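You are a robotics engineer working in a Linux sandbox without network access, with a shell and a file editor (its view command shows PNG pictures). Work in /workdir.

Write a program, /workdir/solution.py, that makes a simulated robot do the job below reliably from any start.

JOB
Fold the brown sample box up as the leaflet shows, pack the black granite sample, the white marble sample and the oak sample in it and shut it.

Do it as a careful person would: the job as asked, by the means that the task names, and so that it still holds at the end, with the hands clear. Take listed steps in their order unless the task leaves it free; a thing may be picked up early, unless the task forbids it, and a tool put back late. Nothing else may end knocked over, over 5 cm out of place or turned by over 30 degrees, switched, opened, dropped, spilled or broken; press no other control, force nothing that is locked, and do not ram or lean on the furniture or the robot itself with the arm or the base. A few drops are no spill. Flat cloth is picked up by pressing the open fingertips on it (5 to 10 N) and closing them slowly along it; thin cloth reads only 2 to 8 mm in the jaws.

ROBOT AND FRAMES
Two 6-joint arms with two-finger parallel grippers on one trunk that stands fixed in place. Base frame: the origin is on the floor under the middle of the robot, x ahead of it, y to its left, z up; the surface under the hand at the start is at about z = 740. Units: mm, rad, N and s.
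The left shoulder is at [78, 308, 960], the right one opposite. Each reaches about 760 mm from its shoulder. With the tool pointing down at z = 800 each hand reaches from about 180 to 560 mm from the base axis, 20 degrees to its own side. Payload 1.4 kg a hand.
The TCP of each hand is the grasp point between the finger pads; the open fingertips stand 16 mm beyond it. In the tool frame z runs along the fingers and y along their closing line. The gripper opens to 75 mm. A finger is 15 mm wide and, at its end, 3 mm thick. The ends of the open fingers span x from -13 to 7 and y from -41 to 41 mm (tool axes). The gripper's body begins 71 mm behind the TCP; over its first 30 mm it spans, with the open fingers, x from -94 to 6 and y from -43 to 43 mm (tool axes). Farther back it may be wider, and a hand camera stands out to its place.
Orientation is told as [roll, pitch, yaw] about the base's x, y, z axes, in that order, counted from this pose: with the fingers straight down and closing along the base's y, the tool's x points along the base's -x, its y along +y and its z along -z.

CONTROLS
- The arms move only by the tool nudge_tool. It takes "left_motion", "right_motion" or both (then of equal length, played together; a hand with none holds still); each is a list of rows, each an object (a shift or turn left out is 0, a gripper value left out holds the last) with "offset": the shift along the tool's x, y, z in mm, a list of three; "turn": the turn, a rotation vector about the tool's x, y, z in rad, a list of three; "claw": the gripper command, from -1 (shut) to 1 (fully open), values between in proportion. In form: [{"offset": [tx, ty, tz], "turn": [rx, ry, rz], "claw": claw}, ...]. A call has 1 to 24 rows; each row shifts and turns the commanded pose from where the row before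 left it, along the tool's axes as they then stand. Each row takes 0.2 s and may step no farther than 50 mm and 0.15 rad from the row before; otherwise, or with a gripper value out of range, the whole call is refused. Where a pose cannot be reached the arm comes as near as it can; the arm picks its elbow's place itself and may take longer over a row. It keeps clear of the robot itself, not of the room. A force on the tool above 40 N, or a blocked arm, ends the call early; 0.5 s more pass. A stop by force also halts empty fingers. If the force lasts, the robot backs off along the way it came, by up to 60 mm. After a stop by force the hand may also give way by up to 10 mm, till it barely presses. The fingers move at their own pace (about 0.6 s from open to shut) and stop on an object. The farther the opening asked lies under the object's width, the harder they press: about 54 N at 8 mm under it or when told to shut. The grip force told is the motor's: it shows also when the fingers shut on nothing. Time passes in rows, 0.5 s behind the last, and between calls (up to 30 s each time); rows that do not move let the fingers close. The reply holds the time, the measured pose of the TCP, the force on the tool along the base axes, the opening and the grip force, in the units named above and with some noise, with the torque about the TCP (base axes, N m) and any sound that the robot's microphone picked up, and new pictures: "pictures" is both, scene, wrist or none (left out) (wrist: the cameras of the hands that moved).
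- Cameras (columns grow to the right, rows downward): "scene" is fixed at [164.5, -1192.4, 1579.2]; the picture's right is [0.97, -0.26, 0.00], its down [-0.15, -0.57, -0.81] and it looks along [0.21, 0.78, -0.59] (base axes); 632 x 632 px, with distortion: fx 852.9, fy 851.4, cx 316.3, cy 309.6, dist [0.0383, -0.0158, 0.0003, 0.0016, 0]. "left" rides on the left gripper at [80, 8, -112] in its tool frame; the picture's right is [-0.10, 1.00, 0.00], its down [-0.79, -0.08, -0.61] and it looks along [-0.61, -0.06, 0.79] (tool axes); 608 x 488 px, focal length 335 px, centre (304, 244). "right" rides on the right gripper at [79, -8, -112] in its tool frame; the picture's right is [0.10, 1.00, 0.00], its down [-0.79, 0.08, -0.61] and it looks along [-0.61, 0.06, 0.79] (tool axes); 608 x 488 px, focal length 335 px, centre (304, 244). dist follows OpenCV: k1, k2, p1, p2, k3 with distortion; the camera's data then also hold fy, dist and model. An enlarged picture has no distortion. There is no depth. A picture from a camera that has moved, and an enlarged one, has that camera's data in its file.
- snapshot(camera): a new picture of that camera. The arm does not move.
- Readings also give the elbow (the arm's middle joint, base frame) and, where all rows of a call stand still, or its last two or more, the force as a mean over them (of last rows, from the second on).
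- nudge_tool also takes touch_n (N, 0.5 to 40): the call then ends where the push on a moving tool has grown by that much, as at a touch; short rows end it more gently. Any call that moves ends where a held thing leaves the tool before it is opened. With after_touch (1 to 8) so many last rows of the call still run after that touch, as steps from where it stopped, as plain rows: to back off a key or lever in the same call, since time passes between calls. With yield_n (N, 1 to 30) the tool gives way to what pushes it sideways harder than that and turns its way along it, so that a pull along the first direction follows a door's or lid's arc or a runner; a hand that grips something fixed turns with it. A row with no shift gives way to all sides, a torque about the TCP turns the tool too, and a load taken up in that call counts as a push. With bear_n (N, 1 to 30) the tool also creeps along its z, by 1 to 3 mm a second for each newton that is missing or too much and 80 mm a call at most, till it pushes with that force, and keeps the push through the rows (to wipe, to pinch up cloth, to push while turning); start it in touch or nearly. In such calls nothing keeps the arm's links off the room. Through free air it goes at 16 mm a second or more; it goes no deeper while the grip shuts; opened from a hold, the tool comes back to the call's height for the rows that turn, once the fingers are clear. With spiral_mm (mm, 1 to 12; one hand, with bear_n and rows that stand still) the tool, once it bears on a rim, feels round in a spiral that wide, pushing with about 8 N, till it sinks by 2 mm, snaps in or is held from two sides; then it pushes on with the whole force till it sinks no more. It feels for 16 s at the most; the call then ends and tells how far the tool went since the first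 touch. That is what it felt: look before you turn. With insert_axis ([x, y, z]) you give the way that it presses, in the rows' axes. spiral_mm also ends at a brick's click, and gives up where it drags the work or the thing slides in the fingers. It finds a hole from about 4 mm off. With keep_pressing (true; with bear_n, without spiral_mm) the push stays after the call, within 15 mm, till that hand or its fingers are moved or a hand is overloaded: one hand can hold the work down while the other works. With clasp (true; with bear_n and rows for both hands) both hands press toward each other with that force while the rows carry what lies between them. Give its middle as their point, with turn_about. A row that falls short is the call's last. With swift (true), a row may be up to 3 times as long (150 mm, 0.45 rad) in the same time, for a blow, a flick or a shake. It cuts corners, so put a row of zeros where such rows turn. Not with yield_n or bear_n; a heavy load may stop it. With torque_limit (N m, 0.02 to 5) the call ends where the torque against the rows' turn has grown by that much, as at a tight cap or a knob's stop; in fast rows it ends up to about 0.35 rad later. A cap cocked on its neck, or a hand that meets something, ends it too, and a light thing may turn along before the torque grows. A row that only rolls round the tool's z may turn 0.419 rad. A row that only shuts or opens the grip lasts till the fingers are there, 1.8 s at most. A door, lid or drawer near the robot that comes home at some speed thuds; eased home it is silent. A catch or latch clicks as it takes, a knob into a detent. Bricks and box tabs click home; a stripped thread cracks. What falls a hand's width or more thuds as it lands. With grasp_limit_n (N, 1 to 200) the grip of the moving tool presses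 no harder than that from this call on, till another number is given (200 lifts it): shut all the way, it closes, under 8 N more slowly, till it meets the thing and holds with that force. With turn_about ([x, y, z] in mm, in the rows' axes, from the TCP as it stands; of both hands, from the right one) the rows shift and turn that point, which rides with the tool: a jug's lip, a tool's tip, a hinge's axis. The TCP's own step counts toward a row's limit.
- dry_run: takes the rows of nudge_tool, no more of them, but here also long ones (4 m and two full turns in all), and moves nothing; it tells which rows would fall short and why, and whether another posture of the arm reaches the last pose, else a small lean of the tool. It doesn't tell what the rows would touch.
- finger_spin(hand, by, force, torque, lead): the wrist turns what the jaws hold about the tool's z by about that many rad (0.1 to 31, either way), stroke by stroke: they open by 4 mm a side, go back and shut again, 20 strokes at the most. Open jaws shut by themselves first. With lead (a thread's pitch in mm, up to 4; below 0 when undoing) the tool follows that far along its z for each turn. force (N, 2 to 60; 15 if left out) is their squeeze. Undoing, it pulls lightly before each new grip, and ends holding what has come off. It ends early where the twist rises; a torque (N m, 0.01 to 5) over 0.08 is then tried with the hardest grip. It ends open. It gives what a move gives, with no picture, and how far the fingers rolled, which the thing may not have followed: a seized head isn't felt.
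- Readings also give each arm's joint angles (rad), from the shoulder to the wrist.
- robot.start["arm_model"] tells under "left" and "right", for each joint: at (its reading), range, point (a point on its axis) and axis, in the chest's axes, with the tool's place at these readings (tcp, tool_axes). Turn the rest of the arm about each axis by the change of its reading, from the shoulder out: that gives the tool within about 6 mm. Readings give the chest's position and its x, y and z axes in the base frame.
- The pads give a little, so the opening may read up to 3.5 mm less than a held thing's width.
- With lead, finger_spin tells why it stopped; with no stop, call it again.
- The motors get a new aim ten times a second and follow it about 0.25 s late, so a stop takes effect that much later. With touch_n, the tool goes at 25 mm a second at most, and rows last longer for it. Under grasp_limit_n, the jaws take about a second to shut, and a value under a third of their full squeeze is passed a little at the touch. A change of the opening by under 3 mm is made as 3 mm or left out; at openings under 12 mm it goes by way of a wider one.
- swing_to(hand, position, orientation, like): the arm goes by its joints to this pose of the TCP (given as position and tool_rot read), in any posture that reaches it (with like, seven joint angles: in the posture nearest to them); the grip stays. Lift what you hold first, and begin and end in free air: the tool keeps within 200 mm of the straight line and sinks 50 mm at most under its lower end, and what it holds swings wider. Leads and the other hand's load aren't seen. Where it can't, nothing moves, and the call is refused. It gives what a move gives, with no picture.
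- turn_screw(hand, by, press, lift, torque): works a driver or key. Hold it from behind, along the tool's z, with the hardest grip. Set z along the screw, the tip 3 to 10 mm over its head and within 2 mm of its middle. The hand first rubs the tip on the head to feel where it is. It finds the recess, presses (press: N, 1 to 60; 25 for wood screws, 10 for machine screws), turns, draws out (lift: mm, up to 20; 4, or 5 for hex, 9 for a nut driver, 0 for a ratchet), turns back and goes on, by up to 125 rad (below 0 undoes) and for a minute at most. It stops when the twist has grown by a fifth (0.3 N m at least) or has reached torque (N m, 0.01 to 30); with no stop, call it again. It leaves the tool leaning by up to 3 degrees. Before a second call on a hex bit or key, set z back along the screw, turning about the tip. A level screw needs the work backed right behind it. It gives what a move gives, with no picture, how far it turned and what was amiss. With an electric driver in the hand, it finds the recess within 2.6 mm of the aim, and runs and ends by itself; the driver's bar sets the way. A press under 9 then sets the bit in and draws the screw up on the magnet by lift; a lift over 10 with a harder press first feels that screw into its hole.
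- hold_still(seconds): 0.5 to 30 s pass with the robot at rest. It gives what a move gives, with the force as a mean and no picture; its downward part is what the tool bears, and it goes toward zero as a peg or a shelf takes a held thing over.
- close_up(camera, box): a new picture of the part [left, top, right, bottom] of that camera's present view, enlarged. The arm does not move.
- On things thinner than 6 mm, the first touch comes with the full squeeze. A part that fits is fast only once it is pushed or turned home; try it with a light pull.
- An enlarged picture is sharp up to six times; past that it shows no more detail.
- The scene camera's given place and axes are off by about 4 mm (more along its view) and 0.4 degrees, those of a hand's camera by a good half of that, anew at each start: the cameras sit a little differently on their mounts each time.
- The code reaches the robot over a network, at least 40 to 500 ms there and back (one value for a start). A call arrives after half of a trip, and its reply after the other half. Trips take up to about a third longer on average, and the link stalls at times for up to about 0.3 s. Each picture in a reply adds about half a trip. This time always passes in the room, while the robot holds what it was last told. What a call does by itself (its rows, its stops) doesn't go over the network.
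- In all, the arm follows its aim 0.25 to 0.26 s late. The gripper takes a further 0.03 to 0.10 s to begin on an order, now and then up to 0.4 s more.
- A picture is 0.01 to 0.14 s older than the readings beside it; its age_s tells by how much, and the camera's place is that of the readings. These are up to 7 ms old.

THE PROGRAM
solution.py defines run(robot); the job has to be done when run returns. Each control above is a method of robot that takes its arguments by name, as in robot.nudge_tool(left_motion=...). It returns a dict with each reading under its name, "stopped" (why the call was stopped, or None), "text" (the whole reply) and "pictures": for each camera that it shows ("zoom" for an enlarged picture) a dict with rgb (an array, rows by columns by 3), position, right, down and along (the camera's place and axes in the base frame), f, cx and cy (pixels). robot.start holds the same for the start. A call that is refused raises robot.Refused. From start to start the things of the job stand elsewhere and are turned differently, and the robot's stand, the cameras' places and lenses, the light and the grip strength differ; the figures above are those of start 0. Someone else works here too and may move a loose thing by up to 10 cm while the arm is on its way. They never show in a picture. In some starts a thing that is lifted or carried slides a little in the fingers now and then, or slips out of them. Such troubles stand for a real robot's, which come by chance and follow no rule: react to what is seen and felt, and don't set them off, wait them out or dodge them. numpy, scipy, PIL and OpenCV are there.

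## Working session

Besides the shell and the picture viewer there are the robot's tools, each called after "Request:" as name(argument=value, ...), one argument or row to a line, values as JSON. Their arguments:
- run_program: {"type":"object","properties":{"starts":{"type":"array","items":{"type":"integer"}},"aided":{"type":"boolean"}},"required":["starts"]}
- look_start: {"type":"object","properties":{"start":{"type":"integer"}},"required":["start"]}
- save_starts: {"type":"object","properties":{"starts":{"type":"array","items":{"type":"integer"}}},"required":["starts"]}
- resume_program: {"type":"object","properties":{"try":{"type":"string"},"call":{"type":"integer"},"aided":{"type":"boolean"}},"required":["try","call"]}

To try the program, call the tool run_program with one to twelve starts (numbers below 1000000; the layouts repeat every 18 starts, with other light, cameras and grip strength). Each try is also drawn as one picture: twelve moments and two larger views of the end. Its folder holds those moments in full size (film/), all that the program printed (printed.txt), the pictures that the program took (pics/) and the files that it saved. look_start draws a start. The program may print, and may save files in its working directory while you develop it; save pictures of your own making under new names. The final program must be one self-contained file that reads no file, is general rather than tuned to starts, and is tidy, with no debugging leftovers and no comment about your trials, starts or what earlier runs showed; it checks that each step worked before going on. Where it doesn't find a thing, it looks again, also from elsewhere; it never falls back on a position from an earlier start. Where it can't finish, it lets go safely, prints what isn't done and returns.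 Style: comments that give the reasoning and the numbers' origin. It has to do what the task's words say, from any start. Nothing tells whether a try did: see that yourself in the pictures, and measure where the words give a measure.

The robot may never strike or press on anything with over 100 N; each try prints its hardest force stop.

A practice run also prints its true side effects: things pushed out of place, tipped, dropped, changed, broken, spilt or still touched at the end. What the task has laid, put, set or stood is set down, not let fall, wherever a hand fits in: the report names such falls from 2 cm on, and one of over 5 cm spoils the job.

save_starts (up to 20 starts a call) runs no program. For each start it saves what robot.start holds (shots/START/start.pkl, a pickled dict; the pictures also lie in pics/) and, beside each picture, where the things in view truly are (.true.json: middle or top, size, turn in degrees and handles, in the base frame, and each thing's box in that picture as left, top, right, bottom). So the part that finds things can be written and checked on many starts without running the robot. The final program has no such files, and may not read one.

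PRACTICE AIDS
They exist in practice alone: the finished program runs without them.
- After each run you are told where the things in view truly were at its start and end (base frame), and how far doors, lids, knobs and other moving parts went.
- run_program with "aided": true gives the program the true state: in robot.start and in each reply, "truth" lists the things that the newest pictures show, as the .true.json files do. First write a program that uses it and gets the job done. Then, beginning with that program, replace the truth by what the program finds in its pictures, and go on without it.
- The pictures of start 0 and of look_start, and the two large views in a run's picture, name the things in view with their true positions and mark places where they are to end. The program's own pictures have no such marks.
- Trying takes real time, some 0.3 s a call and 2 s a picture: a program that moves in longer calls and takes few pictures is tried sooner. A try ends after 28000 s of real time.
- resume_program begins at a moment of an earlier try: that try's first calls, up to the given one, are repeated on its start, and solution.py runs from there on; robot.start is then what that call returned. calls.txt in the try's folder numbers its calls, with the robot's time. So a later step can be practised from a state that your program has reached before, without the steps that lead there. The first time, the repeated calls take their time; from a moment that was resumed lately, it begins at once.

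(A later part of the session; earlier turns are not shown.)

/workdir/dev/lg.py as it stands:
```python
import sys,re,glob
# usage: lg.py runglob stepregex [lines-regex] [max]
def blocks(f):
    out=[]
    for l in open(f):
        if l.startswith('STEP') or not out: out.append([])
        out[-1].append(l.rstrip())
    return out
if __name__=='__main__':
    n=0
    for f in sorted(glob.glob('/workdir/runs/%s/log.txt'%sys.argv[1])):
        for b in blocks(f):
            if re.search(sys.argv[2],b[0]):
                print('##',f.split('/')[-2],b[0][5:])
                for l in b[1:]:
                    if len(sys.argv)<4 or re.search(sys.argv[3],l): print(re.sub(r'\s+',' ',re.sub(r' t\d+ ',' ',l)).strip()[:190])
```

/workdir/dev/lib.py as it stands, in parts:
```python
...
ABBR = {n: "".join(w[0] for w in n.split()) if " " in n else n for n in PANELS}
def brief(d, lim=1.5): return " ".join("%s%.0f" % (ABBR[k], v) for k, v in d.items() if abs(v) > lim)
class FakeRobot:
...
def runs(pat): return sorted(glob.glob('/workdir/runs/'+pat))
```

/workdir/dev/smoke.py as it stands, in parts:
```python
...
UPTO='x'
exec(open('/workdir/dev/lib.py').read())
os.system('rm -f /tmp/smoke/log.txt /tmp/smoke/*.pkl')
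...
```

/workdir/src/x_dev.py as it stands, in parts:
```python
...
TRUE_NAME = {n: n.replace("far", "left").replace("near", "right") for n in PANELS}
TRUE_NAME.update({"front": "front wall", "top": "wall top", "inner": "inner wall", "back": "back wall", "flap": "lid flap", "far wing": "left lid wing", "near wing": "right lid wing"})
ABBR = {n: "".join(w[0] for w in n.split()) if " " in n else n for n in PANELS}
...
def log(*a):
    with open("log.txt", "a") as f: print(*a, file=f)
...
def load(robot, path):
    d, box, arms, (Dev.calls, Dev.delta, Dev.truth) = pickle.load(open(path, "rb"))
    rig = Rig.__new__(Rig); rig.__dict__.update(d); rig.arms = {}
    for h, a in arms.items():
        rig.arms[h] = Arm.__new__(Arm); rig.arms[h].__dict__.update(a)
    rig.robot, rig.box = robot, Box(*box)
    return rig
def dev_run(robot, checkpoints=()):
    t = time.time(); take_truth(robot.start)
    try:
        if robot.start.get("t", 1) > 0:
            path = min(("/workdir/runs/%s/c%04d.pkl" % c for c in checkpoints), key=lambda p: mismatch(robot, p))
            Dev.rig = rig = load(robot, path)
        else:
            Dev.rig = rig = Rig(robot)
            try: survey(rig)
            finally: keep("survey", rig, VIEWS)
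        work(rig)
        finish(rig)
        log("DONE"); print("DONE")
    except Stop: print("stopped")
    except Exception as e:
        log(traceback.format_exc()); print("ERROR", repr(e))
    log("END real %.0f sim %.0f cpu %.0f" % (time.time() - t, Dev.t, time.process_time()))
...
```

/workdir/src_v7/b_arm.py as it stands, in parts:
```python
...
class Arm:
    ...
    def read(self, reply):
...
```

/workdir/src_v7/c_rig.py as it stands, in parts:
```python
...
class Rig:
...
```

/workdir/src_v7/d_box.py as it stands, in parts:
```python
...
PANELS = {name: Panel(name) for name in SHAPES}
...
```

```bash
cd /workdir && python3 dev/lg.py '068_start21' 'STEP front wall' ; python3 dev/lg.py '068_start27' 'STEP front wall'; python3 dev/lg.py '068_start34' 'STEP (front wall|top)' | head -40
```

```text
## 068_start21 front wall call 305 t573
site [368.9 20.9 -13.9] [348.9 20.9 1.1] [44, 0] [0, 0, 0]
choose left 0 ('near side', -30, 0, 1)
307 l(-96,31,75.3) e(-1,1,-1) w39.7 g0 F-2
311 l(-65,36,196.7) e(-0,6,1) w74.7 g0 F-2
314 r(-17,-104,136.9) e(1,0,-1) w74.8 g0 F0
317 r(13,-177,182.1) e(0,-1,1) w74.8 g0 F-1
320 r(20,-96,116.6) e(-1,-3,-2) w74.8 g0 F2
look 321 llrrr [0.87, 0.99, 0.99, 0.99, 0.97] [367.7 19.7 -13.9] | err [-1.4 -0.8 0.3] nbe3 cpu2.5
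glance l [-1.2 -1.2 -0. ] 0.65
FAILED Moved() ['do_step', 'carry', 'glance']
## 068_start21 front wall call 321 t592
site [367.7 19.7 -13.9] [347.7 19.7 1.1] [43, 0] [0, 0, 0]
choose left 0 ('near side', -30, 0, 1)
323 r(2,-411,157.5) e(1,1,-2) w74.8 g0 F1
325 l(-97,30,75.8) e(-3,0,-0) w39.7 g0 F2
glance l [-0.5 0.3 -0. ] 0.82
327 l(-100,32,20.0) e(-5,1,-1) w39.7 g0 F3
328 l(-96,28,19.4) e(-1,-2,-2) w2.7 g12 F3
329 l(-117,0,19.8) e(1,1,-1) w2.7 g12 F2 box(-19,-3,15)^0
330 l(-117,0,19.8) e(1,1,-1) w39.7 g0 F0 box(-19,-3,15)^0
331 l(-117,-1,74.3) e(2,-0,-1) w39.7 g0 F-3 box(-19,-3,15)^0
334 l(-141,2,166.1) e(2,3,0) w74.7 g0 F-3 box(-19,-3,15)^0
look 335 ll [0.9, 0.96] [348.5 19.6 0.5] ns77 | err [ 0.3 -1.9 -0.3] ns-3 nbe3 cpu0.5
## 068_start21 front wall call 335 t617
stance left 32
337 r(12,-80,70.3) e(-3,2,-3) w59.8 g0 F1
339 l(-48,190,67.1) e(-0,2,-3) w0.0 g44 F3
glance l [-2.1 4.1 0.2] 0.99
341 r(13,-84,8.3) e(-3,2,-2) w59.8 g0 F3
342 r(14,-86,0.5) e(-2,1,1) w59.8 g0 F4
343 r(16,-86,1.0) e(2,0,2) w59.6 g0 F20
344 l(-49,191,7.2) e(-1,-1,0) w0.0 g44 F3
345 l(-48,123,77.5) e(-0,47,51) w59.4 g0 F2 front55 top42 inner13
346 l(-46,74,38.9) e(2,-2,13) w36.4 g0 F13 front91 top41 inner81 fs84 ffe93 ns84 nfe93
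347 l(-47,73,37.0) e(2,-1,4) w40.5 g1 F5 front90 inner85 ffe92 nfe92
348 l(-44,72,26.5) e(4,-3,-5) w40.6 g1 F8 front88 inner97 ffe89 nfe89
349 l(-48,73,27.4) e(0,-3,12) w16.3 g1 F3 front90 top49 inner114 fs87 ns87 SLIP
350 l(-47,74,26.5) e(1,-2,11) w16.4 g1 F10 r(15,-86,0.5) e(1,-0,1) w59.8 g0 F18
351 l(-47,77,27.1) e(1,-2,-1) w8.1 g55 F-1 top56 inner123 SLIP
352 l(-47,77,27.1) e(1,-1,-1) w8.1 g55 F-5 r(16,-86,0.8) e(2,0,2) w59.8 g0 F18
353 l(-47,76,26.3) e(1,-2,1) w8.1 g56 F17 top57
354 l(-48,76,25.4) e(-0,-2,1) w8.2 g56 F25 inner121
355 l(-49,77,24.1) e(-1,-1,-0) w19.9 g0 F26 top69 inner106
356 l(-47,75,28.1) e(1,-3,-0) w20.4 g1 F-4 front89 top56 inner104
357 l(-47,77,28.2) e(1,-1,-0) w9.5 g4 F0 front90 top59 inner119
358 l(-48,77,26.2) e(0,-1,1) w9.4 g4 F3 top64 inner115 SLIP
359 l(-48,77,25.1) e(-0,-1,-0) w9.4 g4 F14 r(16,-86,0.8) e(1,-0,2) w59.8 g0 F18
360 l(-47,76,22.2) e(1,-2,-2) w9.7 g5 F26 top82 inner98 fs89 ns89 ! heard: click, click
361 l(-50,84,24.3) e(-2,6,-0) w33.7 g0 F-2 top88 inner91
362 l(-46,82,71.8) e(2,4,-3) w33.7 g0 F-3
363 r(15,-85,72.9) e(1,1,-2) w59.8 g0 F-2
366 swing
368 l(15,63,185.2) e(-1,0,1) w75.0 g0 F-3
371 l(43,90,119.9) e(2,1,-2) w75.0 g0 F0
373 swing
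375 r(-20,-63,212.5) e(-1,-0,1) w74.8 g0 F-4
378 r(-29,1,142.6) e(-4,-1,0) w74.8 g0 F-1
look 379 lrllrr [0.77, 0.97, 0.89, 0.99, 0.98, 0.94] [348.5 22.2 0.8] | err [ 0.3 0.7 -0. ] nbe3 cpu2.2
## 068_start27 front wall call 373 t652
site [ 353.8 -123. -10.4] [ 313.8 -123. -2.9] [82, 41] [0, 407, 0]
choose right 0 ('far side', -30, 0, 1)
375 r(94,-29,75.4) e(-1,1,-1) w39.9 g0 F0
glance r [ 0.7 -0.3 -0.3] 0.99
377 r(91,-32,21.4) e(-4,-2,0) w39.9 g0 F3
378 r(92,-31,20.4) e(-2,-1,-1) w2.7 g15 F4 box(-3,-1,1)^0
379 r(60,-26,21.6) e(3,-2,0) w2.7 g11 F-2 box(-37,-8,8)^0
380 r(59,-27,20.8) e(2,-3,-0) w39.5 g0 F-2 box(-37,-8,8)^0
381 r(60,-26,72.9) e(3,-2,-2) w39.5 g0 F-4 box(-37,-8,8)^0
384 r(4,20,103.0) e(-4,0,-1) w74.9 g0 F-1 box(-37,-8,8)^0
look 385 rr [0.99, 0.97] [ 318.3 -124.7 -3.9] fs81 | err [ 2.1 -0.1 -0.8] nbe3 cpu0.5
## 068_start27 front wall call 385 t672
site [ 318.3 -124.7 -3.9] [ 318.3 -124.7 -3.9] [44, 44] [0, 407, 0]
stance left 61
387 r(5,-58,88.9) e(12,42,14) w59.7 g0 F-0
388 r(-8,-99,73.4) e(-1,0,-1) w59.7 g0 F-1
390 l(-48,188,66.1) e(-0,-0,-4) w0.0 g43 F2
glance l [-2.6 0.9 0.1] 0.89
392 r(-5,-99,10.7) e(-1,0,-1) w59.7 g0 F2
393 r(-5,-100,4.6) e(-1,0,4) w59.7 g0 F6
394 r(-5,-101,3.2) e(0,-1,-0) w59.7 g0 F17
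395 l(-51,192,4.9) e(-3,0,-2) w0.0 g44 F2
396 l(-46,122,77.4) e(2,46,51) w59.7 g0 F3 front56 top46 inner8 back3 box(1,-1,1)^3
397 l(-45,68,38.6) e(4,-8,13) w36.5 g1 F8 front91 top85 inner24 back-0 fs90 ffe97 ns92 nfe103
398 l(-46,69,39.6) e(2,-6,7) w39.5 g1 F6
399 l(-46,69,39.7) e(2,-5,6) w39.9 g1 F8
400 l(-46,69,38.1) e(2,-4,4) w39.9 g2 F12 inner27 nfe101
401 l(-48,79,11.0) e(-0,5,-21) w39.9 g2 F7 front89 top97 inner61 ffe90 ns91 nfe90
402 l(-48,76,15.8) e(-0,0,1) w16.3 g0 F-1 top70 inner108 ns88 SLIP
403 l(-45,76,20.2) e(3,0,5) w16.3 g0 F6 r(-5,-100,2.9) e(0,-1,-1) w59.7 g0 F18
404 l(-45,79,21.9) e(3,1,-0) w10.6 g10 F-1 inner107
405 l(-45,79,20.4) e(4,1,1) w10.3 g10 F19
406 l(-45,78,18.8) e(3,0,1) w10.3 g10 F28
407 l(-47,80,20.3) e(1,2,2) w20.1 g0 F27
408 l(-46,81,26.9) e(3,3,5) w20.5 g0 F-2
409 l(-45,79,27.1) e(3,1,5) w10.3 g8 F-0
410 l(-47,77,23.7) e(1,-1,5) w9.5 g23 F18 front90
411 l(-46,77,27.6) e(2,-1,10) w8.7 g57 F4 inner110 SLIP
412 l(-47,77,22.7) e(1,-0,5) w8.7 g56 F29 r(-6,-100,2.7) e(-0,-0,-1) w59.7 g0 F20
413 l(-46,80,20.3) e(2,2,2) w19.4 g0 F28 top90 inner89 ! heard: click, click
414 l(-46,81,23.9) e(2,3,2) w19.8 g0 F-0
415 l(-45,80,23.3) e(3,2,1) w8.7 g57 F-1 inner91 SLIP
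416 l(-45,79,23.4) e(3,1,1) w8.7 g57 F-0 r(-5,-100,3.0) e(0,-0,-0) w59.7 g0 F20
417 l(-45,78,21.7) e(3,1,3) w8.7 g57 F16
418 l(-47,78,20.5) e(1,0,2) w8.7 g57 F26
419 l(-44,78,28.2) e(4,-0,10) w33.8 g0 F-1 inner89
420 l(-50,80,69.5) e(-2,2,-6) w33.8 g0 F-4
421 r(-1,-97,74.1) e(4,2,-1) w59.7 g0 F-3
424 swing
426 r(24,-98,160.6) e(0,1,-1) w74.9 g0 F-0
428 swing
430 l(49,62,115.4) e(3,3,-1) w74.5 g0 F-0
433 l(1,25,181.4) e(-4,-1,2) w74.5 g0 F2
436 l(32,80,212.9) e(2,1,-6) w74.5 g0 F2
look 437 lrrlll [0.81, 0.62, 0.94, 0.98, 0.91, 0.99] [ 318.4 -122. -4.2] | err [ 1.2 0.6 -0.1] inner3 nbe3 cpu2.8
## 068_start34 top call 319 t562
choose left 7 [ 15. -5. 1. -44.]
321 l(-16,151,73.6) e(-1,0,-0) w74.7 g0 F-1
glance l [-1.1 -1.8 -0.4] 0.96
323 l(-16,153,9.8) e(-1,2,1) w74.7 g0 F3
324 l(-14,150,1.2) e(1,-1,3) w74.9 g0 F6
325 l(-14,150,0.3) e(0,0,0) w65.3 g8 F22 box(1,3,-0)^0
326 l(-15,140,18.9) e(-1,1,-4) w49.9 g0 F20 top15 inner2
327 l(-17,162,2.1) e(-2,7,2) w74.9 g0 F4
328 l(-12,156,74.1) e(3,1,-1) w75.1 g0 F-3
331 l(-46,121,181.7) e(-3,-2,3) w75.1 g0 F-3
334 l(-134,125,200.0) e(-3,-1,-1) w75.1 g0 F2
337 l(-116,69,118.8) e(-4,2,-1) w75.1 g0 F-0
340 l(-57,51,95.8) e(-0,0,-1) w75.1 g0 F-1
look 341 lllll [0.97, 0.99, 0.97, 0.94, 0.94] [362.4 13.3 0.6] top18 inner2 | err [-1.9 -1.2 -0.2] top3 cpu2.5
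## 068_start34 front wall call 341 t595
stance left 55
343 l(-87,367,159.9) e(2,-0,-0) w75.1 g0 F1
345 r(6,-78,70.3) e(-3,2,-3) w59.9 g0 F0
347 l(-49,190,69.7) e(-1,2,-0) w0.0 g39 F3
glance l [-1.5 3.3 0.1] 0.99
349 r(9,-81,9.3) e(-2,2,-1) w59.9 g0 F3 box(3,-2,0)^0
350 r(10,-83,1.9) e(-0,1,3) w59.9 g0 F4 box(3,-2,0)^0
351 r(11,-83,2.3) e(1,-0,2) w59.9 g0 F20 box(3,-2,0)^0
352 l(-50,192,7.1) e(-2,-0,0) w0.0 g38 F3 box(3,-2,0)^0
353 l(-47,120,76.9) e(1,44,51) w60.3 g0 F1 front59 top38 inner13 box(3,-2,0)^0
354 l(-46,67,41.7) e(2,-9,16) w36.5 g4 F13 front87 top82 inner23 fs88 ffe93 ns92 nfe111 box(3,-2,0)^0
355 l(-47,67,42.5) e(1,-6,7) w39.8 g1 F7 box(3,-2,0)^0
356 l(-47,67,42.9) e(1,-6,6) w39.8 g1 F9 box(3,-2,0)^0
357 l(-47,67,42.9) e(1,-5,6) w39.8 g1 F9 box(3,-2,0)^0
358 l(-46,67,42.5) e(2,-5,6) w39.8 g1 F14 nfe109 box(3,-2,0)^0
359 l(-47,69,44.6) e(1,-7,30) w19.4 g16 F13 front91 top42 inner80 fs86 ffe95 nfe106 box(3,-2,0)^0
360 l(-49,82,56.3) e(-1,4,10) w9.2 g0 F-0 front74 top50 inner55 fs83 ffe88 ns83 nfe87 box(3,-2,0)^0 SLIP
361 l(-49,82,55.4) e(-1,4,9) w9.2 g0 F7 r(11,-83,2.1) e(1,-0,1) w59.9 g0 F19 top52 box(3,-2,0)^0
362 l(-49,81,52.4) e(-1,3,9) w9.2 g0 F17 front72 top60 inner49 fs86 ns86 box(3,-2,0)^0
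363 l(-50,81,49.7) e(-2,3,7) w9.4 g1 F27 front69 top78 inner35 fs89 ns89 nfe88 box(3,-2,0)^0
364 l(-52,81,48.8) e(-3,3,6) w19.6 g0 F26 front65 top77 inner39 box(3,-2,0)^0
365 l(-51,83,53.5) e(-3,5,7) w20.3 g0 F-2 top63 inner52 fs88 ns88 box(3,-2,0)^0
366 l(-51,82,54.1) e(-3,4,7) w8.5 g0 F-2 front60 top62 nfe86 box(3,-2,0)^0
367 l(-51,79,50.1) e(-3,1,7) w8.5 g0 F17 top63 inner56 fs90 ns90 nfe88 box(3,-2,0)^0
```

```bash
cd /workdir && for s in 28 19 35; do python3 dev/lg.py 068_start$s 'STEP (front wall)' | grep -A16 -m1 'stance' | cut -c1-150; done; grep -h -A14 'STEP top' runs/068_start*/log.txt | grep -E 'look' | cut -c1-150
```

```text
stance left 41
413 r(13,-100,72.8) e(-2,-1,-3) w59.7 g0 F2
415 l(139,387,75.7) e(91,199,6) w0.0 g37 F4
416 l(48,191,67.7) e(-0,3,-2) w0.0 g36 F4
glance l [ 0.2 2.2 -0.3] 0.98
418 r(14,-102,12.3) e(-1,-1,-1) w59.7 g0 F3 box(-1,-4,-0)^0
419 r(16,-99,6.8) e(1,2,5) w59.7 g0 F5
420 r(17,-101,4.3) e(1,-2,-1) w59.7 g0 F18
421 l(47,192,6.6) e(-1,0,-0) w0.0 g36 F4
422 l(51,127,75.7) e(3,51,50) w60.0 g0 F1 front18 top91 inner10 back8 box(1,-2,1)^8
423 l(43,98,13.3) e(-5,22,-13) w36.0 g0 F2 front3 top48 inner-0 back-0
424 l(49,77,21.4) e(1,1,6) w16.2 g1 F6 ffe84
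425 l(49,81,22.4) e(1,3,-1) w8.4 g0 F-3 ffe88 nfe87
426 l(53,81,20.4) e(5,3,0) w8.4 g1 F15 ffe86
427 l(53,81,20.4) e(5,3,1) w8.7 g2 F27
428 l(53,76,20.1) e(5,-2,1) w19.7 g0 F26
429 l(53,80,22.4) e(5,2,-1) w19.7 g0 F-4 nfe81
stance left 104
367 r(-1,-107,76.5) e(-2,-1,1) w59.8 g0 F-1
369 l(-52,192,65.4) e(-4,4,-5) w0.0 g41 F2
370 swing
371 l(-47,189,68.8) e(1,1,-1) w0.0 g41 F-4
glance l [-0.4 0.1 0.1] 0.97
373 r(1,-107,14.3) e(-1,-1,2) w59.8 g0 F3
374 r(2,-106,5.1) e(1,-0,4) w59.8 g0 F5
375 r(3,-107,4.5) e(1,-1,1) w59.8 g0 F20
376 l(-51,194,5.3) e(-3,2,-2) w0.0 g42 F2
377 l(-49,120,76.2) e(-1,44,50) w59.5 g0 F2 front67 top34 inner7 fs82 ffe85 box(-2,-2,-0)^1
378 l(-46,73,32.6) e(2,-3,7) w36.3 g0 F7 front90 top87 inner41 fs89 ffe93 ns89 nfe93
379 l(-46,76,29.4) e(2,-1,3) w40.6 g1 F5 front88 top97 inner40 ffe90 nfe90
380 l(-48,74,30.2) e(-0,-2,15) w17.1 g10 F8 inner62
381 l(-47,75,35.7) e(1,-3,4) w14.6 g38 F-0 top89 inner73 back2 box(-2,-2,-0)^2
382 l(-48,75,31.6) e(0,-3,3) w13.9 g54 F15 top84 inner80 back-0
383 l(-48,74,31.9) e(0,-4,4) w13.3 g31 F26 top82 inner85
stance left 105
373 r(0,-92,71.3) e(-1,2,-2) w60.5 g0 F1
375 l(-50,187,67.4) e(-2,-1,-3) w0.0 g42 F3
glance l [-0.4 2.3 0.4] 0.94
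377 r(-1,-94,9.3) e(-2,2,-1) w60.5 g0 F2
378 r(1,-95,2.9) e(-0,1,4) w60.5 g0 F5
379 r(2,-95,3.3) e(1,-0,2) w60.2 g0 F19
380 l(-54,191,5.0) e(-6,-1,-2) w0.0 g42 F2
381 l(-50,122,78.3) e(-2,46,52) w60.0 g0 F2 front58 top40 inner13 fs82 ffe82
382 l(-45,66,42.5) e(3,-10,17) w36.5 g1 F12 front91 top73 inner30 fs88 ffe101 ns92 nfe115
383 l(-46,66,43.3) e(2,-7,7) w39.6 g0 F8
384 l(-46,66,43.5) e(2,-6,6) w39.6 g1 F8
385 l(-46,66,43.6) e(2,-6,6) w39.6 g1 F11 nfe114
386 l(-46,65,43.6) e(2,-6,6) w39.6 g1 F13
387 l(-48,70,45.4) e(0,-6,30) w17.5 g15 F13 top35 inner96 fs87 ffe96 nfe101
388 l(-49,75,47.6) e(-1,-3,0) w8.2 g56 F-0 top38 inner127 ffe90 nfe90 SLIP
389 l(-48,77,47.6) e(0,-1,0) w7.9 g54 F-1 r(2,-94,2.9) e(1,1,1) w60.2 g0 F20 top43
  look 305 lllll [0.98, 1.0, 0.97, 0.99, 0.99] [368.9  20.9 -13.9] top7 inner7 | err [-0.2  0.4  0.3] top-4 inner8 nbe3 cpu2.6
  look 373 rrrrr [0.97, 0.97, 0.99, 0.98, 0.96] [ 353.8 -123.   -10.4] top16 inner5 | err [ 1.6  0.6 -0.2] inner6 ffe10 nbe3 cpu2.6
  look 399 rrrrr [0.98, 0.98, 0.98, 0.98, 0.98] [ 382.5 -170.1    7.5] top8 inner10 | err [-1.2  0.9  0.3] top-6 inner11 ffe11 cpu2.6
  look 341 lllll [0.97, 0.99, 0.97, 0.94, 0.94] [362.4  13.3   0.6] top18 inner2 | err [-1.9 -1.2 -0.2] top3 cpu2.5
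```

```bash
cd /workdir && cat > dev/t1.py <<'E'
exec(open('/workdir/dev/lib.py').read())
import re
TRUE_NAME = {n: n.replace("far", "left").replace("near", "right") for n in PANELS}
TRUE_NAME.update({"front": "front wall", "top": "wall top", "inner": "inner wall", "back": "back wall", "flap": "lid flap", "far wing": "left lid wing", "near wing": "right lid wing"})
for d in runs('068*'):
    steps=re.findall(r'STEP (.*) call (\d+) t(\d+)',open(d+'/log.txt').read())
    print(d[-11:],' '.join('%s:%s@%s'%(ABBR.get(a,a),b,c) for a,b,c in steps))
    for a,b,c in steps:
        if a=='front wall':
            T=pickle.load(open(d+'/c%04d.pkl'%int(b),'rb'))[3][2]
            print('   ',b,brief({n:T[t]['now'] for n,t in TRUE_NAME.items() if t in T}))
print(np.degrees(Rig(FakeRobot(0)).arms['left'].lim))
E
python3 dev/t1.py
```

```text
068_start19 fs:73@119 fs:87@152 fs:100@171 fs:115@207 ns:129@239 ns:143@267 ns:157@284 ns:170@305 fbe:184@340 ns:200@368 ns:212@386 fbe:229@428 fbe:243@452 nbe:261@482 ffe:279@514 nfe:301@560 nfe:321@571 top:341@606 front wall:365@641 front wall:404@704
    365 top15 fs84 ffe81 fbe84 ns82 nfe88 nbe85
    404 front50 top53 inner47 fs84 ffe87 fbe84 ns82 nfe87 nbe85
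068_start21 fs:71@123 fs:84@157 fs:99@183 fs:116@227 ns:130@264 ns:145@293 ns:160@318 ns:173@339 fbe:187@373 nbe:206@407 nbe:225@430 ffe:243@462 nfe:263@500 top:283@538 front wall:305@573 front wall:321@592 front wall:335@617 fw:379@697 fw:392@724 fw:405@748 fw:420@774 fw:435@802 fw:449@830 fw:464@862 nw:478@892 nw:491@917 nw:504@942 flap:518@974 flap:531@997 back wall:547@1026 black sample:574@1082 white sample:587@1113 oak sample:599@1137 lid:611@1162 lid:644@1224
    305 top11 fs81 ffe87 fbe82 ns80 nfe88 nbe84
    321 top11 fs81 ffe87 fbe82 ns80 nfe88 nbe84
    335 top11 fs81 ffe87 fbe82 ns80 nfe88 nbe84
068_start27 fs:74@122 fs:91@159 fs:104@180 fs:117@201 ns:134@240 ns:146@257 ns:159@280 ns:172@300 ns:187@336 fbe:201@368 fs:213@386 fbe:227@418 nbe:248@453 ffe:266@482 ffe:285@510 nfe:307@550 top:327@584 top:351@620 front wall:373@652 front wall:385@672 fw:437@771 fw:450@794 fw:467@833 fw:480@852 fw:501@882 nw:516@919 nw:539@951 nw:552@976 nw:570@1006 nw:584@1024 nw:599@1041 nw:621@1075 nw:637@1100 nw:655@1139 nw:670@1162
    373 top18 fs82 ffe80 fbe80 ns74 nfe86 nbe85
    385 top18 fs82 ffe80 fbe80 ns74 nfe86 nbe85
068_start28 fs:71@123 fs:84@157 fs:97@178 fs:110@200 fs:122@218 fs:136@251 ns:150@284 ns:164@314 ns:177@338 ns:192@361 fbe:206@396 fbe:230@429 nbe:250@462 ffe:268@492 ffe:288@531 nfe:313@572 nfe:333@598 top:353@633 top:377@670 front wall:399@702 front wall:411@721 front wall:476@876 front wall:488@895
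    399 top14 fs67 ffe79 fbe85 ns80 nfe89 nbe89
    411 top14 fs67 ffe79 fbe85 ns80 nfe89 nbe89
    476 front3 top47 fs66 ffe84 fbe85 ns80 nfe76 nbe89
    488 front3 top47 fs66 ffe84 fbe85 ns79 nfe76 nbe89
068_start34 fs:71@112 fs:97@149 fs:112@180 fs:134@208 fs:147@231 fs:164@270 ns:178@301 ns:196@332 ns:213@369 fbe:229@404 fbe:241@422 nbe:260@455 ffe:278@486 nfe:298@523 top:319@562 front wall:341@595 front wall:416@761
    341 top15 inner2 fs83 ffe87 fbe84 ns66 nfe88 nbe87
    416 front43 top44 inner46 fs83 ffe87 fbe84 ns82 nfe89 nbe87
068_start35 fs:74@124 fs:96@162 fs:120@193 fs:135@222 fs:148@244 fs:163@281 ns:177@314 ns:191@337 ns:204@359 ns:217@379 fbe:234@417 fbe:249@439 nbe:268@472 nbe:287@494 ffe:307@527 nfe:327@565 top:347@600 front wall:371@637 front wall:412@702
    371 top13 fs83 ffe80 fbe83 ns66 nfe89 nbe88
    412 front52 top41 inner73 fs83 ffe85 fbe83 ns83 nfe86 nbe88
[[-148.   173. ]
 [ -88.   118. ]
 [  25.8  175. ]
 [ -88.    88. ]
 [   2.   178. ]
 [-118.   118. ]]
```

```bash
cd /workdir && python3 dev/lg.py 068_start34 'STEP (far|near) front ear' | cut -c1-160; python3 dev/lg.py 068_start28 'STEP (far) front ear' | cut -c1-160 | head -24;  python3 dev/lg.py 068_start27 'STEP (far) front ear' | cut -c1-160 | head -14
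```

```text
## 068_start34 far front ear call 278 t486
stance left 0
280 r(-13,-198,71.1) e(-2,0,-2) w59.9 g0 F0
282 l(123,133,62.9) e(-2,1,-1) w0.0 g39 F0
glance l [ 0.4 0.7 -0.3] 0.98
284 r(-11,-199,10.3) e(-1,0,0) w59.9 g0 F3
285 r(-10,-198,2.4) e(-0,1,3) w59.9 g0 F5
286 r(-10,-197,2.6) e(1,1,1) w59.9 g0 F14
287 l(54,68,28.3) e(-22,29,5) w0.0 g39 F1 back1 fs79 ffe113 box(2,1,1)^2
288 l(77,41,23.8) e(1,2,0) w0.0 g39 F1 back-0 fs76 ffe156
289 l(67,107,28.8) e(5,0,2) w0.0 g39 F2 ffe88
290 l(65,109,74.1) e(3,2,-1) w0.0 g39 F-5
291 l(114,60,22.0) e(-2,5,-3) w0.0 g38 F0 fs83
292 l(116,58,73.7) e(1,4,-1) w0.0 g39 F-3
293 r(-9,-197,72.8) e(2,1,-2) w59.9 g0 F-2
297 l(49,17,124.7) e(-0,-1,-2) w74.9 g0 F-0
look 298 lrl [0.98, 0.94, 0.97] [360.6 13.3 1.8] fs80 ffe89 | err [ 0.2 -0.2 0. ] fs-3 cpu0.8
## 068_start34 near front ear call 298 t523
stance left 20
300 r(-30,-192,71.4) e(-16,3,-2) w59.9 g0 F-2
301 r(-15,-196,70.2) e(-1,-1,-3) w59.9 g0 F-2
303 l(-146,135,57.8) e(-0,4,-0) w0.0 g34 F-2
glance l [-1.8 1. 0. ] 0.82
305 r(-13,-197,8.8) e(-1,-1,-1) w59.9 g0 F3
306 r(-14,-197,2.9) e(-2,-1,4) w59.9 g0 F7
307 r(-13,-197,3.0) e(1,-0,1) w59.8 g0 F14
308 l(-56,68,28.6) e(19,28,4) w0.0 g34 F3 ns79 nfe114
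309 l(-76,41,22.0) e(-1,2,-2) w0.0 g34 F-3 ns75 nfe158
310 l(-66,108,27.9) e(-3,-1,0) w0.0 g34 F-4 nfe89
311 l(-64,108,74.1) e(-1,-1,-1) w0.0 g34 F-3
312 l(-146,55,17.3) e(-10,0,4) w0.0 g34 F5 ns64 box(6,0,-1)^0
313 l(-138,50,75.8) e(-2,-5,1) w0.0 g35 F-3 ns66 box(6,0,-1)^0
314 r(-13,-196,72.9) e(1,0,-2) w59.9 g0 F-3 box(6,0,-1)^0
318 l(-13,65,90.4) e(0,2,-1) w74.7 g0 F1 box(6,0,-1)^0
look 319 lrl [0.7, 0.97, 0.99] [364.3 15.2 1.2] ns62 nfe88 | err [-0.1 0.6 0.5] ns-4 cpu0.8
## 068_start28 far front ear call 268 t492
site [ 379.5 -158.6 -5.1] [ 379.5 -158.6 -5.1] [23, 23] [0, 110, 0]
stance left 10
270 r(7,-202,71.8) e(-1,-1,-1) w60.0 g0 F1
272 l(135,131,61.9) e(0,-1,0) w0.0 g41 F0
glance l [1.3 0.2 0.1] 0.98
274 r(5,-203,8.8) e(-1,-2,-1) w60.0 g0 F4
275 r(5,-202,1.7) e(-2,0,2) w60.0 g0 F4
276 r(5,-202,1.2) e(1,-1,1) w60.0 g0 F13
277 l(55,70,26.8) e(-21,31,3) w0.0 g41 F0 fs77 ffe112 box(-2,0,0)^1
278 l(79,44,23.7) e(3,5,0) w0.0 g41 F1 fs74 ffe157
279 l(61,111,23.3) e(-1,3,-3) w0.0 g41 F-2 ffe88
280 l(64,109,72.2) e(2,1,-3) w0.0 g41 F-4
281 l(92,77,1.8) e(-17,13,-17) w0.0 g41 F7 fs56 ffe39 box(-5,-0,0)^0
282 l(105,63,73.1) e(-4,-2,-2) w0.0 g40 F0 ffe64 box(-5,-0,0)^0
283 r(5,-202,74.2) e(1,-1,-1) w60.0 g0 F-3 box(-5,-0,0)^0
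287 l(7,7,113.4) e(-2,-2,-3) w75.1 g0 F0 box(-5,-0,0)^0
look 288 lrl [0.88, 0.99, 0.99] [ 381.7 -159. -4.8] fs63 ffe51 | err [ 6. -1. -0.1] fs7 ffe-13 ns-3 cpu0.8
## 068_start28 far front ear call 288 t531
site [ 381.7 -159. -4.8] [ 381.7 -159. -4.8] [24, 24] [0, 112, 0]
stance left 13
290 r(-23,-179,71.9) e(-0,1,-1) w60.0 g0 F-1 box(-6,0,0)^0
292 l(79,127,79.2) e(-0,5,-5) w0.0 g37 F-1 box(-6,0,0)^0
293 swing box(-6,0,0)^0
## 068_start27 far front ear call 266 t482
site [ 352.4 -125. -11.2] [ 352.4 -125. -11.2] [10, 10] [0, 85, 5]
stance left 14
268 r(-6,-212,72.9) e(-0,-1,-0) w59.7 g0 F0
270 l(137,129,60.7) e(-2,-3,0) w0.0 g44 F0
glance l [1.1 1.5 0.1] 0.98
272 r(-7,-213,10.9) e(1,-1,1) w59.7 g0 F3
273 r(-10,-214,1.9) e(-2,-1,3) w59.7 g0 F9
274 r(-9,-213,1.7) e(1,0,1) w59.7 g0 F16
275 l(130,130,9.7) e(55,91,-14) w0.0 g44 F1 ! stopped in row 7 (left hand): the force on the tool passed its limit at 40 N (the readings are from after the
FAILED Failed('the move was cut short') ['do_step', 'fold_ear', 'play']
276 l(129,131,9.6) e(-2,1,-0) w20.1 g0 F-1
277 l(128,131,62.7) e(-2,0,-12) w20.1 g0 F-4
278 r(-11,-213,2.4) e(-1,0,0) w74.9 g0 F6
```

```bash
cd /workdir && python3 dev/lg.py 068_start21 'STEP (back wall|lid)' | cut -c1-170 | head -64; ls runs/068_start21/film | head -20
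```

```text
## 068_start21 back wall call 547 t1026
stance right 36
549 l(14,206,115.7) e(14,199,39) w60.0 g0 F-0
550 l(-1,9,76.9) e(-2,2,1) w60.0 g0 F1
552 r(-6,-313,69.1) e(-5,-2,-5) w49.6 g0 F1
553 swing
554 r(0,-313,71.9) e(0,-3,-2) w49.6 g0 F-3
glance r [-0.7 -1.1 0.1] 0.96
556 l(0,8,12.3) e(-1,-0,-1) w60.0 g0 F2
557 l(1,8,5.0) e(0,-0,3) w60.0 g0 F5
558 l(2,9,4.9) e(0,1,1) w59.9 g0 F12
559 r(-6,-310,16.8) e(-6,0,-1) w49.6 g0 F3
560 r(-1,-289,14.6) e(-1,-0,1) w2.9 g13 F-1 flap60
561 r(-1,-278,17.7) e(-1,3,2) w2.7 g12 F5 flap93
562 r(-2,-192,174.8) e(-2,1,-4) w2.7 g12 F-4 back33 lid26 flap44 fbe84
563 r(-4,-275,80.2) e(-4,-0,-3) w2.7 g12 F2 back12 lid9 flap50 fbe82
564 r(-2,-273,80.7) e(-2,2,-2) w45.3 g0 F2
565 r(-1,-287,122.9) e(6,1,3) w45.3 g0 F-2
566 r(-1,-113,176.1) e(-1,-73,3) w0.0 g40 F-1 back59 lid29 fbe87 nbe87
567 r(-0,-51,171.6) e(-0,-11,-1) w0.0 g40 F0 back78 flap44 fbe89 nbe89
568 r(1,-234,98.4) e(-3,-1,-3) w0.0 g40 F3 back35 lid12 fbe84 nbe84
569 r(9,-282,108.4) e(4,-4,-3) w0.0 g40 F0
570 l(3,6,75.4) e(1,-2,0) w60.0 g0 F-3
573 r(-35,-253,168.7) e(-2,-1,-4) w75.0 g0 F2
look 574 lr [0.86, 0.99] [364.9 21.2 1.4] back35 lid12 flap45 | err [ 1.7 -0.3 -0.4] fbe-3 cpu0.7
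## 068_start21 lid call 611 t1162
choose right 0 (0, -1)
choose left 0 (0, 1)
613 l(2,133,89.8) e(2,-0,-1) w0.0 g44 F-1
615 r(0,-276,117.7) e(0,-1,1) w0.0 g39 F-0
glance l [0.2 0.9 0.2] 0.98
617 r(-2,35,104.3) e(-2,-3,1) w0.0 g38 F3 back90 lid63
618 l(4,109,78.2) e(4,1,-1) w0.0 g44 F1 r(-2,-33,72.8) e(-2,5,2) w0.0 g38 F0 back88 lid64 fbe90 nbe90
619 l(-1,74,60.5) e(-1,5,-2) w0.0 g44 F0 r(-3,-32,74.6) e(0,1,2) w0.0 g39 F2 back90 lid61 flap83
620 l(-1,73,60.5) e(-1,4,-2) w0.0 g44 F1 flap85
621 l(-1,72,60.4) e(-1,3,-2) w0.0 g43 F1
622 l(-1,70,60.4) e(-1,1,-2) w0.0 g44 F0 lid60 flap90
623 l(0,68,45.5) e(0,-1,-5) w0.0 g44 F-1 r(-3,-33,69.2) e(-3,1,11) w0.0 g39 F17 back85 lid72 flap91
624 l(-0,100,56.9) e(-0,9,-6) w0.0 g44 F-4 back86 lid78 flap27 box(-1,3,0)^0
625 l(1,133,88.9) e(1,0,-2) w0.0 g44 F-2 back87 lid89 flap33 box(-1,3,0)^0
626 r(1,48,55.7) e(1,-1,6) w0.0 g39 F5 back90 lid86 flap38 box(-1,3,0)^0
627 r(1,49,54.0) e(1,-1,4) w0.0 g39 F7 flap29 box(-1,3,0)^0
628 r(3,51,148.3) e(3,1,-2) w0.0 g38 F-3 back79 lid60 flap41 box(-1,3,0)^0
632 l(-81,356,160.8) e(4,-5,1) w0.0 g44 F0 flap44 box(-1,3,0)^0
634 r(-81,20,144.8) e(1,10,1) w74.9 g0 F2 flap61 nw94 box(-53,-48,13)^0
637 r(-118,11,258.0) e(1,2,4) w75.0 g0 F-3 lid50 flap51 nbe86 box(-53,-48,13)^0
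640 r(-38,-84,251.6) e(-1,1,-2) w75.0 g0 F4 back50 fbe86 box(-53,-48,13)^0
643 r(-102,-153,290.5) e(-1,2,-1) w75.0 g0 F3 box(-53,-48,13)^0
look 644 lrrrrr [0.05, 0.09, 0.44, 0.82, 0.85, 0.5] [316.6 -27.2 15. ] lid86 back91 flap98 | err [3.4 0.3 0.2] back41 lid36 flap47 fbe-5 cpu11.7
## 068_start21 lid call 644 t1224
choose right 0 (0, -1)
choose left 0 (0, 1)
646 l(-1,132,90.8) e(-1,-1,-0) w0.0 g44 F3 box(-3,1,-0)^0
648 r(-0,-155,180.4) e(-0,0,-4) w0.0 g44 F-1 box(-3,1,-0)^0
glance l [-1.5 -0.1 -0.4] 0.99
650 r(-1,24,132.7) e(-1,-14,30) w0.0 g44 F13 back68 lid59 nbe100 nw92 box(1,58,-1)^0
651 l(-3,109,78.8) e(-3,1,-0) w0.0 g44 F1 r(-1,-37,72.2) e(-1,1,2) w0.0 g44 F3 back65 flap66 fbe88 nbe88 box(2,83,-2)^0
652 l(6,56,71.6) e(6,-13,9) w0.0 g44 F5 r(-1,-36,71.9) e(-0,1,-0) w0.0 g44 F-2 back36 lid77 flap89 fbe84 nbe84 box(2,83,-2)^0
653 l(7,52,65.0) e(7,-17,14) w0.0 g44 F6 r(-1,-38,42.7) e(-1,-4,-16) w0.0 g44 F3 flap102 box(2,83,-2)^0
654 l(-5,87,62.4) e(-5,-4,-0) w0.0 g44 F-3 back44 lid52 fbe85 nbe85 box(2,83,-2)^0
655 l(-1,129,92.7) e(-1,-4,2) w0.0 g44 F-1 box(2,83,-2)^0
656 r(-2,29,73.2) e(-2,-20,23) w0.0 g44 F18 back76 lid56 flap64 fbe88 nbe88 box(-0,98,0)^0
657 r(-2,30,72.4) e(-2,-20,22) w0.0 g44 F22 back74 lid59 flap59 box(-0,98,0)^0
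658 r(8,43,147.1) e(9,-6,-3) w0.0 g44 F-3 back62 lid54 flap57 box(0,99,0)^0
00_0s.png
01_36s.png
02_85s.png
03_132s.png
04_188s.png
05_284s.png
06_454s.png
07_632s.png
08_779s.png
09_913s.png
10_1131s.png
11_1288s.png
```

```bash
cd /workdir
cat dev/strokes.py; python3 dev/strokes.py '068*' 'a0<9' 60
```

```text
import sys,re,glob
sys.path.insert(0,'/workdir/dev'); from lg import blocks
for f in sorted(glob.glob('/workdir/runs/%s/log.txt'%sys.argv[1])):
    ang={}
    for b in blocks(f):
        m=re.match(r'STEP (far side|near side|top|far wing|near wing|flap) call (\d+)',b[0])
        ab=m and (''.join(w[0] for w in m[1].split()) if ' ' in m[1] else m[1]); a0=ang.get(ab,0); seq=[]
        for l in b:
            if l.startswith('     '):
                for k,v in re.findall(r' ([a-z]{2,})(-?\d+)(?= |$)',l): ang[k]=int(v)
                x=re.search(r'w([\d.]+) g(-?\d+) F(-?\d+)',l)
                if x: seq.append('%.0f/%s/%s:%d%s'%(float(x[1]),x[2],x[3],ang.get(ab,0),'S' if 'SLIP' in l else '!' if '!' in l else 'h' if 'hold' in l else ''))
            if 'glance' in l: seq=[]
        ch=[l for l in b if 'choose' in l and re.search(r'-\d\d\.\]',l)]
        if m and ch and eval(sys.argv[2]):
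            print(f.split('start')[1].split('/')[0],m[2],ab,re.sub(r'[\s.]+',' ',ch[0].replace('choose','').replace('ight','').replace('eft','')).replace('[ ','[').replace(' ]',']'),a0,'>',ang.get(ab,0),' '.join(seq[1:int(sys.argv[3])]))
19 73 fs  r 0 [0 0 1 -44] 0 > 11 70/0/4:0 59/9/24:0 26/0/25:11 69/0/6:11 69/0/-3:11 75/0/-1:11 75/0/-3:11
19 143 ns  r 4 [0 -5 1 -44] 0 > 0 69/0/5:0 61/13/24:0! 74/0/18:0 75/0/-3:0 75/0/-3:0
19 157 ns  r 2 [15 0 1 -44] 0 > 23 70/0/7:0 62/14/20:0 42/15/18:46 70/0/-2:23 70/0/-3:23 75/0/-3:23
19 341 top  r 16 [15 -5 1 -44] 0 > 15 75/0/4:0 67/8/21:0 48/0/18:15 75/0/6:15 75/0/-3:15 75/0/1:15 75/0/2:15 75/0/3:15 75/0/-1:15
21 71 fs  r 2 [-15 0 -1 -44] 0 > 6 70/0/3:0 63/16/23:0 26/0/17:6 69/0/3:6 69/0/-2:6 75/0/3:6
21 84 fs  r 6 [-15 5 -1 -44] 6 > 24 69/0/2:6 63/9/20:6 43/4/16:51 70/0/6:24 70/0/-0:24 75/0/-0:24
21 130 ns  r 9 [0 -10 1 -44] 0 > 0 70/0/6:0 56/9/23:0 12/0/17:0 70/0/3:0 70/0/-3:0 75/0/2:0
21 145 ns  r 9 [0 -10 1 -44] 0 > 17 70/0/5:0 56/8/22:0 23/0/19:17 69/0/2:17 69/0/-3:17 75/0/1:17
21 283 top  l 8 [15 -5 1 -44] 0 > 11 75/0/6:0 66/12/23:0 46/0/19:11 75/0/3:11 75/0/-3:11 75/0/2:11 75/0/1:11 75/0/-3:11 75/0/-1:11
21 379 fw  r 0 [0 0 1 -44] 0 > 0 62/0/2:0 55/14/24:0 11/0/19:0 62/0/5:0 62/0/-4:0 75/0/-2:0
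21 392 fw  r 0 [0 0 1 -44] 0 > 0 62/0/3:0 54/14/24:0 11/0/21:0 61/0/5:0 61/0/-4:0 75/0/1:0
21 405 fw  r 0 [0 0 1 -44] 0 > 0 61/0/4:0 55/13/22:0 14/0/22:0 62/0/5:0 62/0/-3:0 62/0/0:0 75/0/0:0
21 420 fw  r 0 [0 0 1 -44] 0 > 2 62/0/2:0 55/8/24:0 12/0/18:2 61/0/6:2 62/0/-3:2 75/0/0:2
21 435 fw  r 0 [0 0 1 -44] 2 > 19 62/0/5:2 55/8/24:3 34/16/16:49 62/0/7:10 62/0/-4:19 75/0/-1:19 75/0/-0:19
21 478 nw  r 12 [15 0 -1 -39] 0 > 14 61/0/9:0 50/13/22:0 16/0/16:14 62/0/6:14 62/0/-3:14 75/0/-4:14
21 518 flap  r 6 [-15 5 -1 -44] 0 > 4 61/0/3:0 53/11/22:0 41/0/22:4 61/0/2:4 61/0/-3:4 75/0/2:4
21 531 flap  r 6 [-15 5 -1 -44] 4 > 27 61/0/5:4 52/10/25:6 38/2/19:57 60/0/2:27 61/0/-3:27 75/0/2:27
27 74 fs  r 0 [0 0 -1 -44] 0 > 10 70/0/5:0 61/8/22:0 27/0/21:10 69/0/6:10 69/0/-4:10 75/0/-2:10 75/0/-3:10
27 146 ns  r 0 [0 0 1 -44] 0 > 10 70/0/6:0 62/15/21:0 8/0/16:10 70/0/3:10 70/0/-2:10 74/0/-1:10
27 327 top  r 15 [15 -10 1 -44] 0 > 12 75/0/5:0 63/10/20:0 47/11/19:34 74/0/8:12 75/0/-3:12 75/0/0:12 75/0/-3:12 75/0/-2:12 75/0/1:12
27 437 fw  r 0 [0 0 1 -44] 0 > 3 62/0/3:0 51/11/20:0 11/0/18:3 61/0/5:3 61/0/-3:3 74/0/2:3
27 450 fw  r 0 [0 0 -1 -44] 3 > 19 61/0/4:3 54/13/21:3 35/15/15:48 61/0/12:19 61/0/-4:19 74/0/-2:19 74/0/-2:19
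27 539 nw  r 0 [0 0 -1 -44] 0 > 0 61/0/11:0 50/10/24:0 9/0/17:0 62/0/4:0 62/0/-4:0 74/0/-1:0
27 552 nw  r 0 [0 0 -1 -44] 0 > 0 62/0/16:0 52/10/22:0 10/0/18:0 62/0/4:0 62/0/-4:0 75/0/-3:0 74/0/1:0
27 570 nw  r 0 [0 0 -1 -44] 0 > 0 62/0/13:0 50/14/17:0! 70/0/17:0 70/0/-2:0 74/0/-2:0
27 584 nw  r 0 [0 0 -1 -44] 0 > 0 61/0/11:0 52/12/17:0! 72/0/18:0 73/0/-3:0 74/0/2:0
27 621 nw  r 0 [0 0 1 -44] 0 > 0 61/0/16:0 50/16/21:0! 70/0/19:0 70/0/-3:0 75/0/3:0
27 637 nw  r 0 [0 0 -1 -44] 0 > 0 62/0/11:0 53/12/22:0 13/0/18:0 62/0/5:0 62/0/-3:0 75/0/-1:0
27 655 nw  r 0 [0 0 -1 -44] 0 > 0 62/0/14:0 50/9/15:0! 70/0/19:0 70/0/-3:0 75/0/-1:0 75/0/-2:0
27 670 nw  r 0 [0 0 -1 -44] 0 > 0 61/0/14:0 52/9/17:0! 72/0/11:0 72/0/-3:0 75/0/1:0
28 71 fs  r 0 [0 0 1 -44] 0 > 15 70/0/4:0 63/14/22:0 28/0/23:15 69/0/5:15 69/0/-2:15 75/0/-2:15
28 150 ns  r 4 [0 -5 1 -44] 0 > 0 70/0/8:0 59/12/21:0 6/0/16:0 70/0/5:0 70/0/-3:0 74/0/-2:0
28 164 ns  r 2 [15 0 1 -44] 0 > 22 70/0/9:0 59/10/21:0 33/0/16:22 69/0/3:22 69/0/-3:22 75/0/3:22
28 353 top  r 15 [15 -5 1 -44] 0 > 5 75/0/5:0 64/12/22:0 47/0/28:6 74/0/6:5 75/0/-3:5 75/0/-0:5 75/0/-3:5 75/0/3:5 75/0/-3:5
28 377 top  r 20 [15 -5 1 -44] 5 > 14 74/0/4:5 66/11/21:5 47/4/20:37 75/0/6:14 75/0/-2:14 75/0/-2:14 75/0/-4:14 75/0/0:14 75/0/-3:14
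34 97 fs  r 4 [0 5 1 -44] 0 > 23 70/0/2:0 61/10/23:0 10/0/17:23 69/0/5:23 69/0/-3:23 75/0/0:23
34 178 ns  l 10 [-15 10 -1 -44] 0 > 22 70/0/6:0 61/11/21:0 43/8/18:48 70/0/4:22 70/0/-4:22 75/0/-0:22
34 319 top  l 7 [15 -5 1 -44] 0 > 15 75/0/6:0 65/8/22:0 50/0/20:15 75/0/4:15 75/0/-3:15 75/0/-3:15 75/0/2:15 75/0/-0:15 75/0/-1:15
35 120 fs  r 0 [0 0 1 -44] 0 > 11 70/0/3:0 62/15/23:0 11/0/20:11 70/0/5:11 70/0/-3:11 75/0/-0:11
35 191 ns  l 10 [-15 10 -1 -44] 0 > 23 70/0/4:0 63/10/21:0 44/4/18:46 69/0/4:23 69/0/-3:23 75/0/-2:23
35 347 top  l 13 [15 -5 1 -44] 0 > 13 75/0/7:0 63/12/24:0 47/12/18:34 75/0/4:13 75/0/-3:13 75/0/-3:13 75/0/-3:13 75/0/3:13 75/0/-4:13
```

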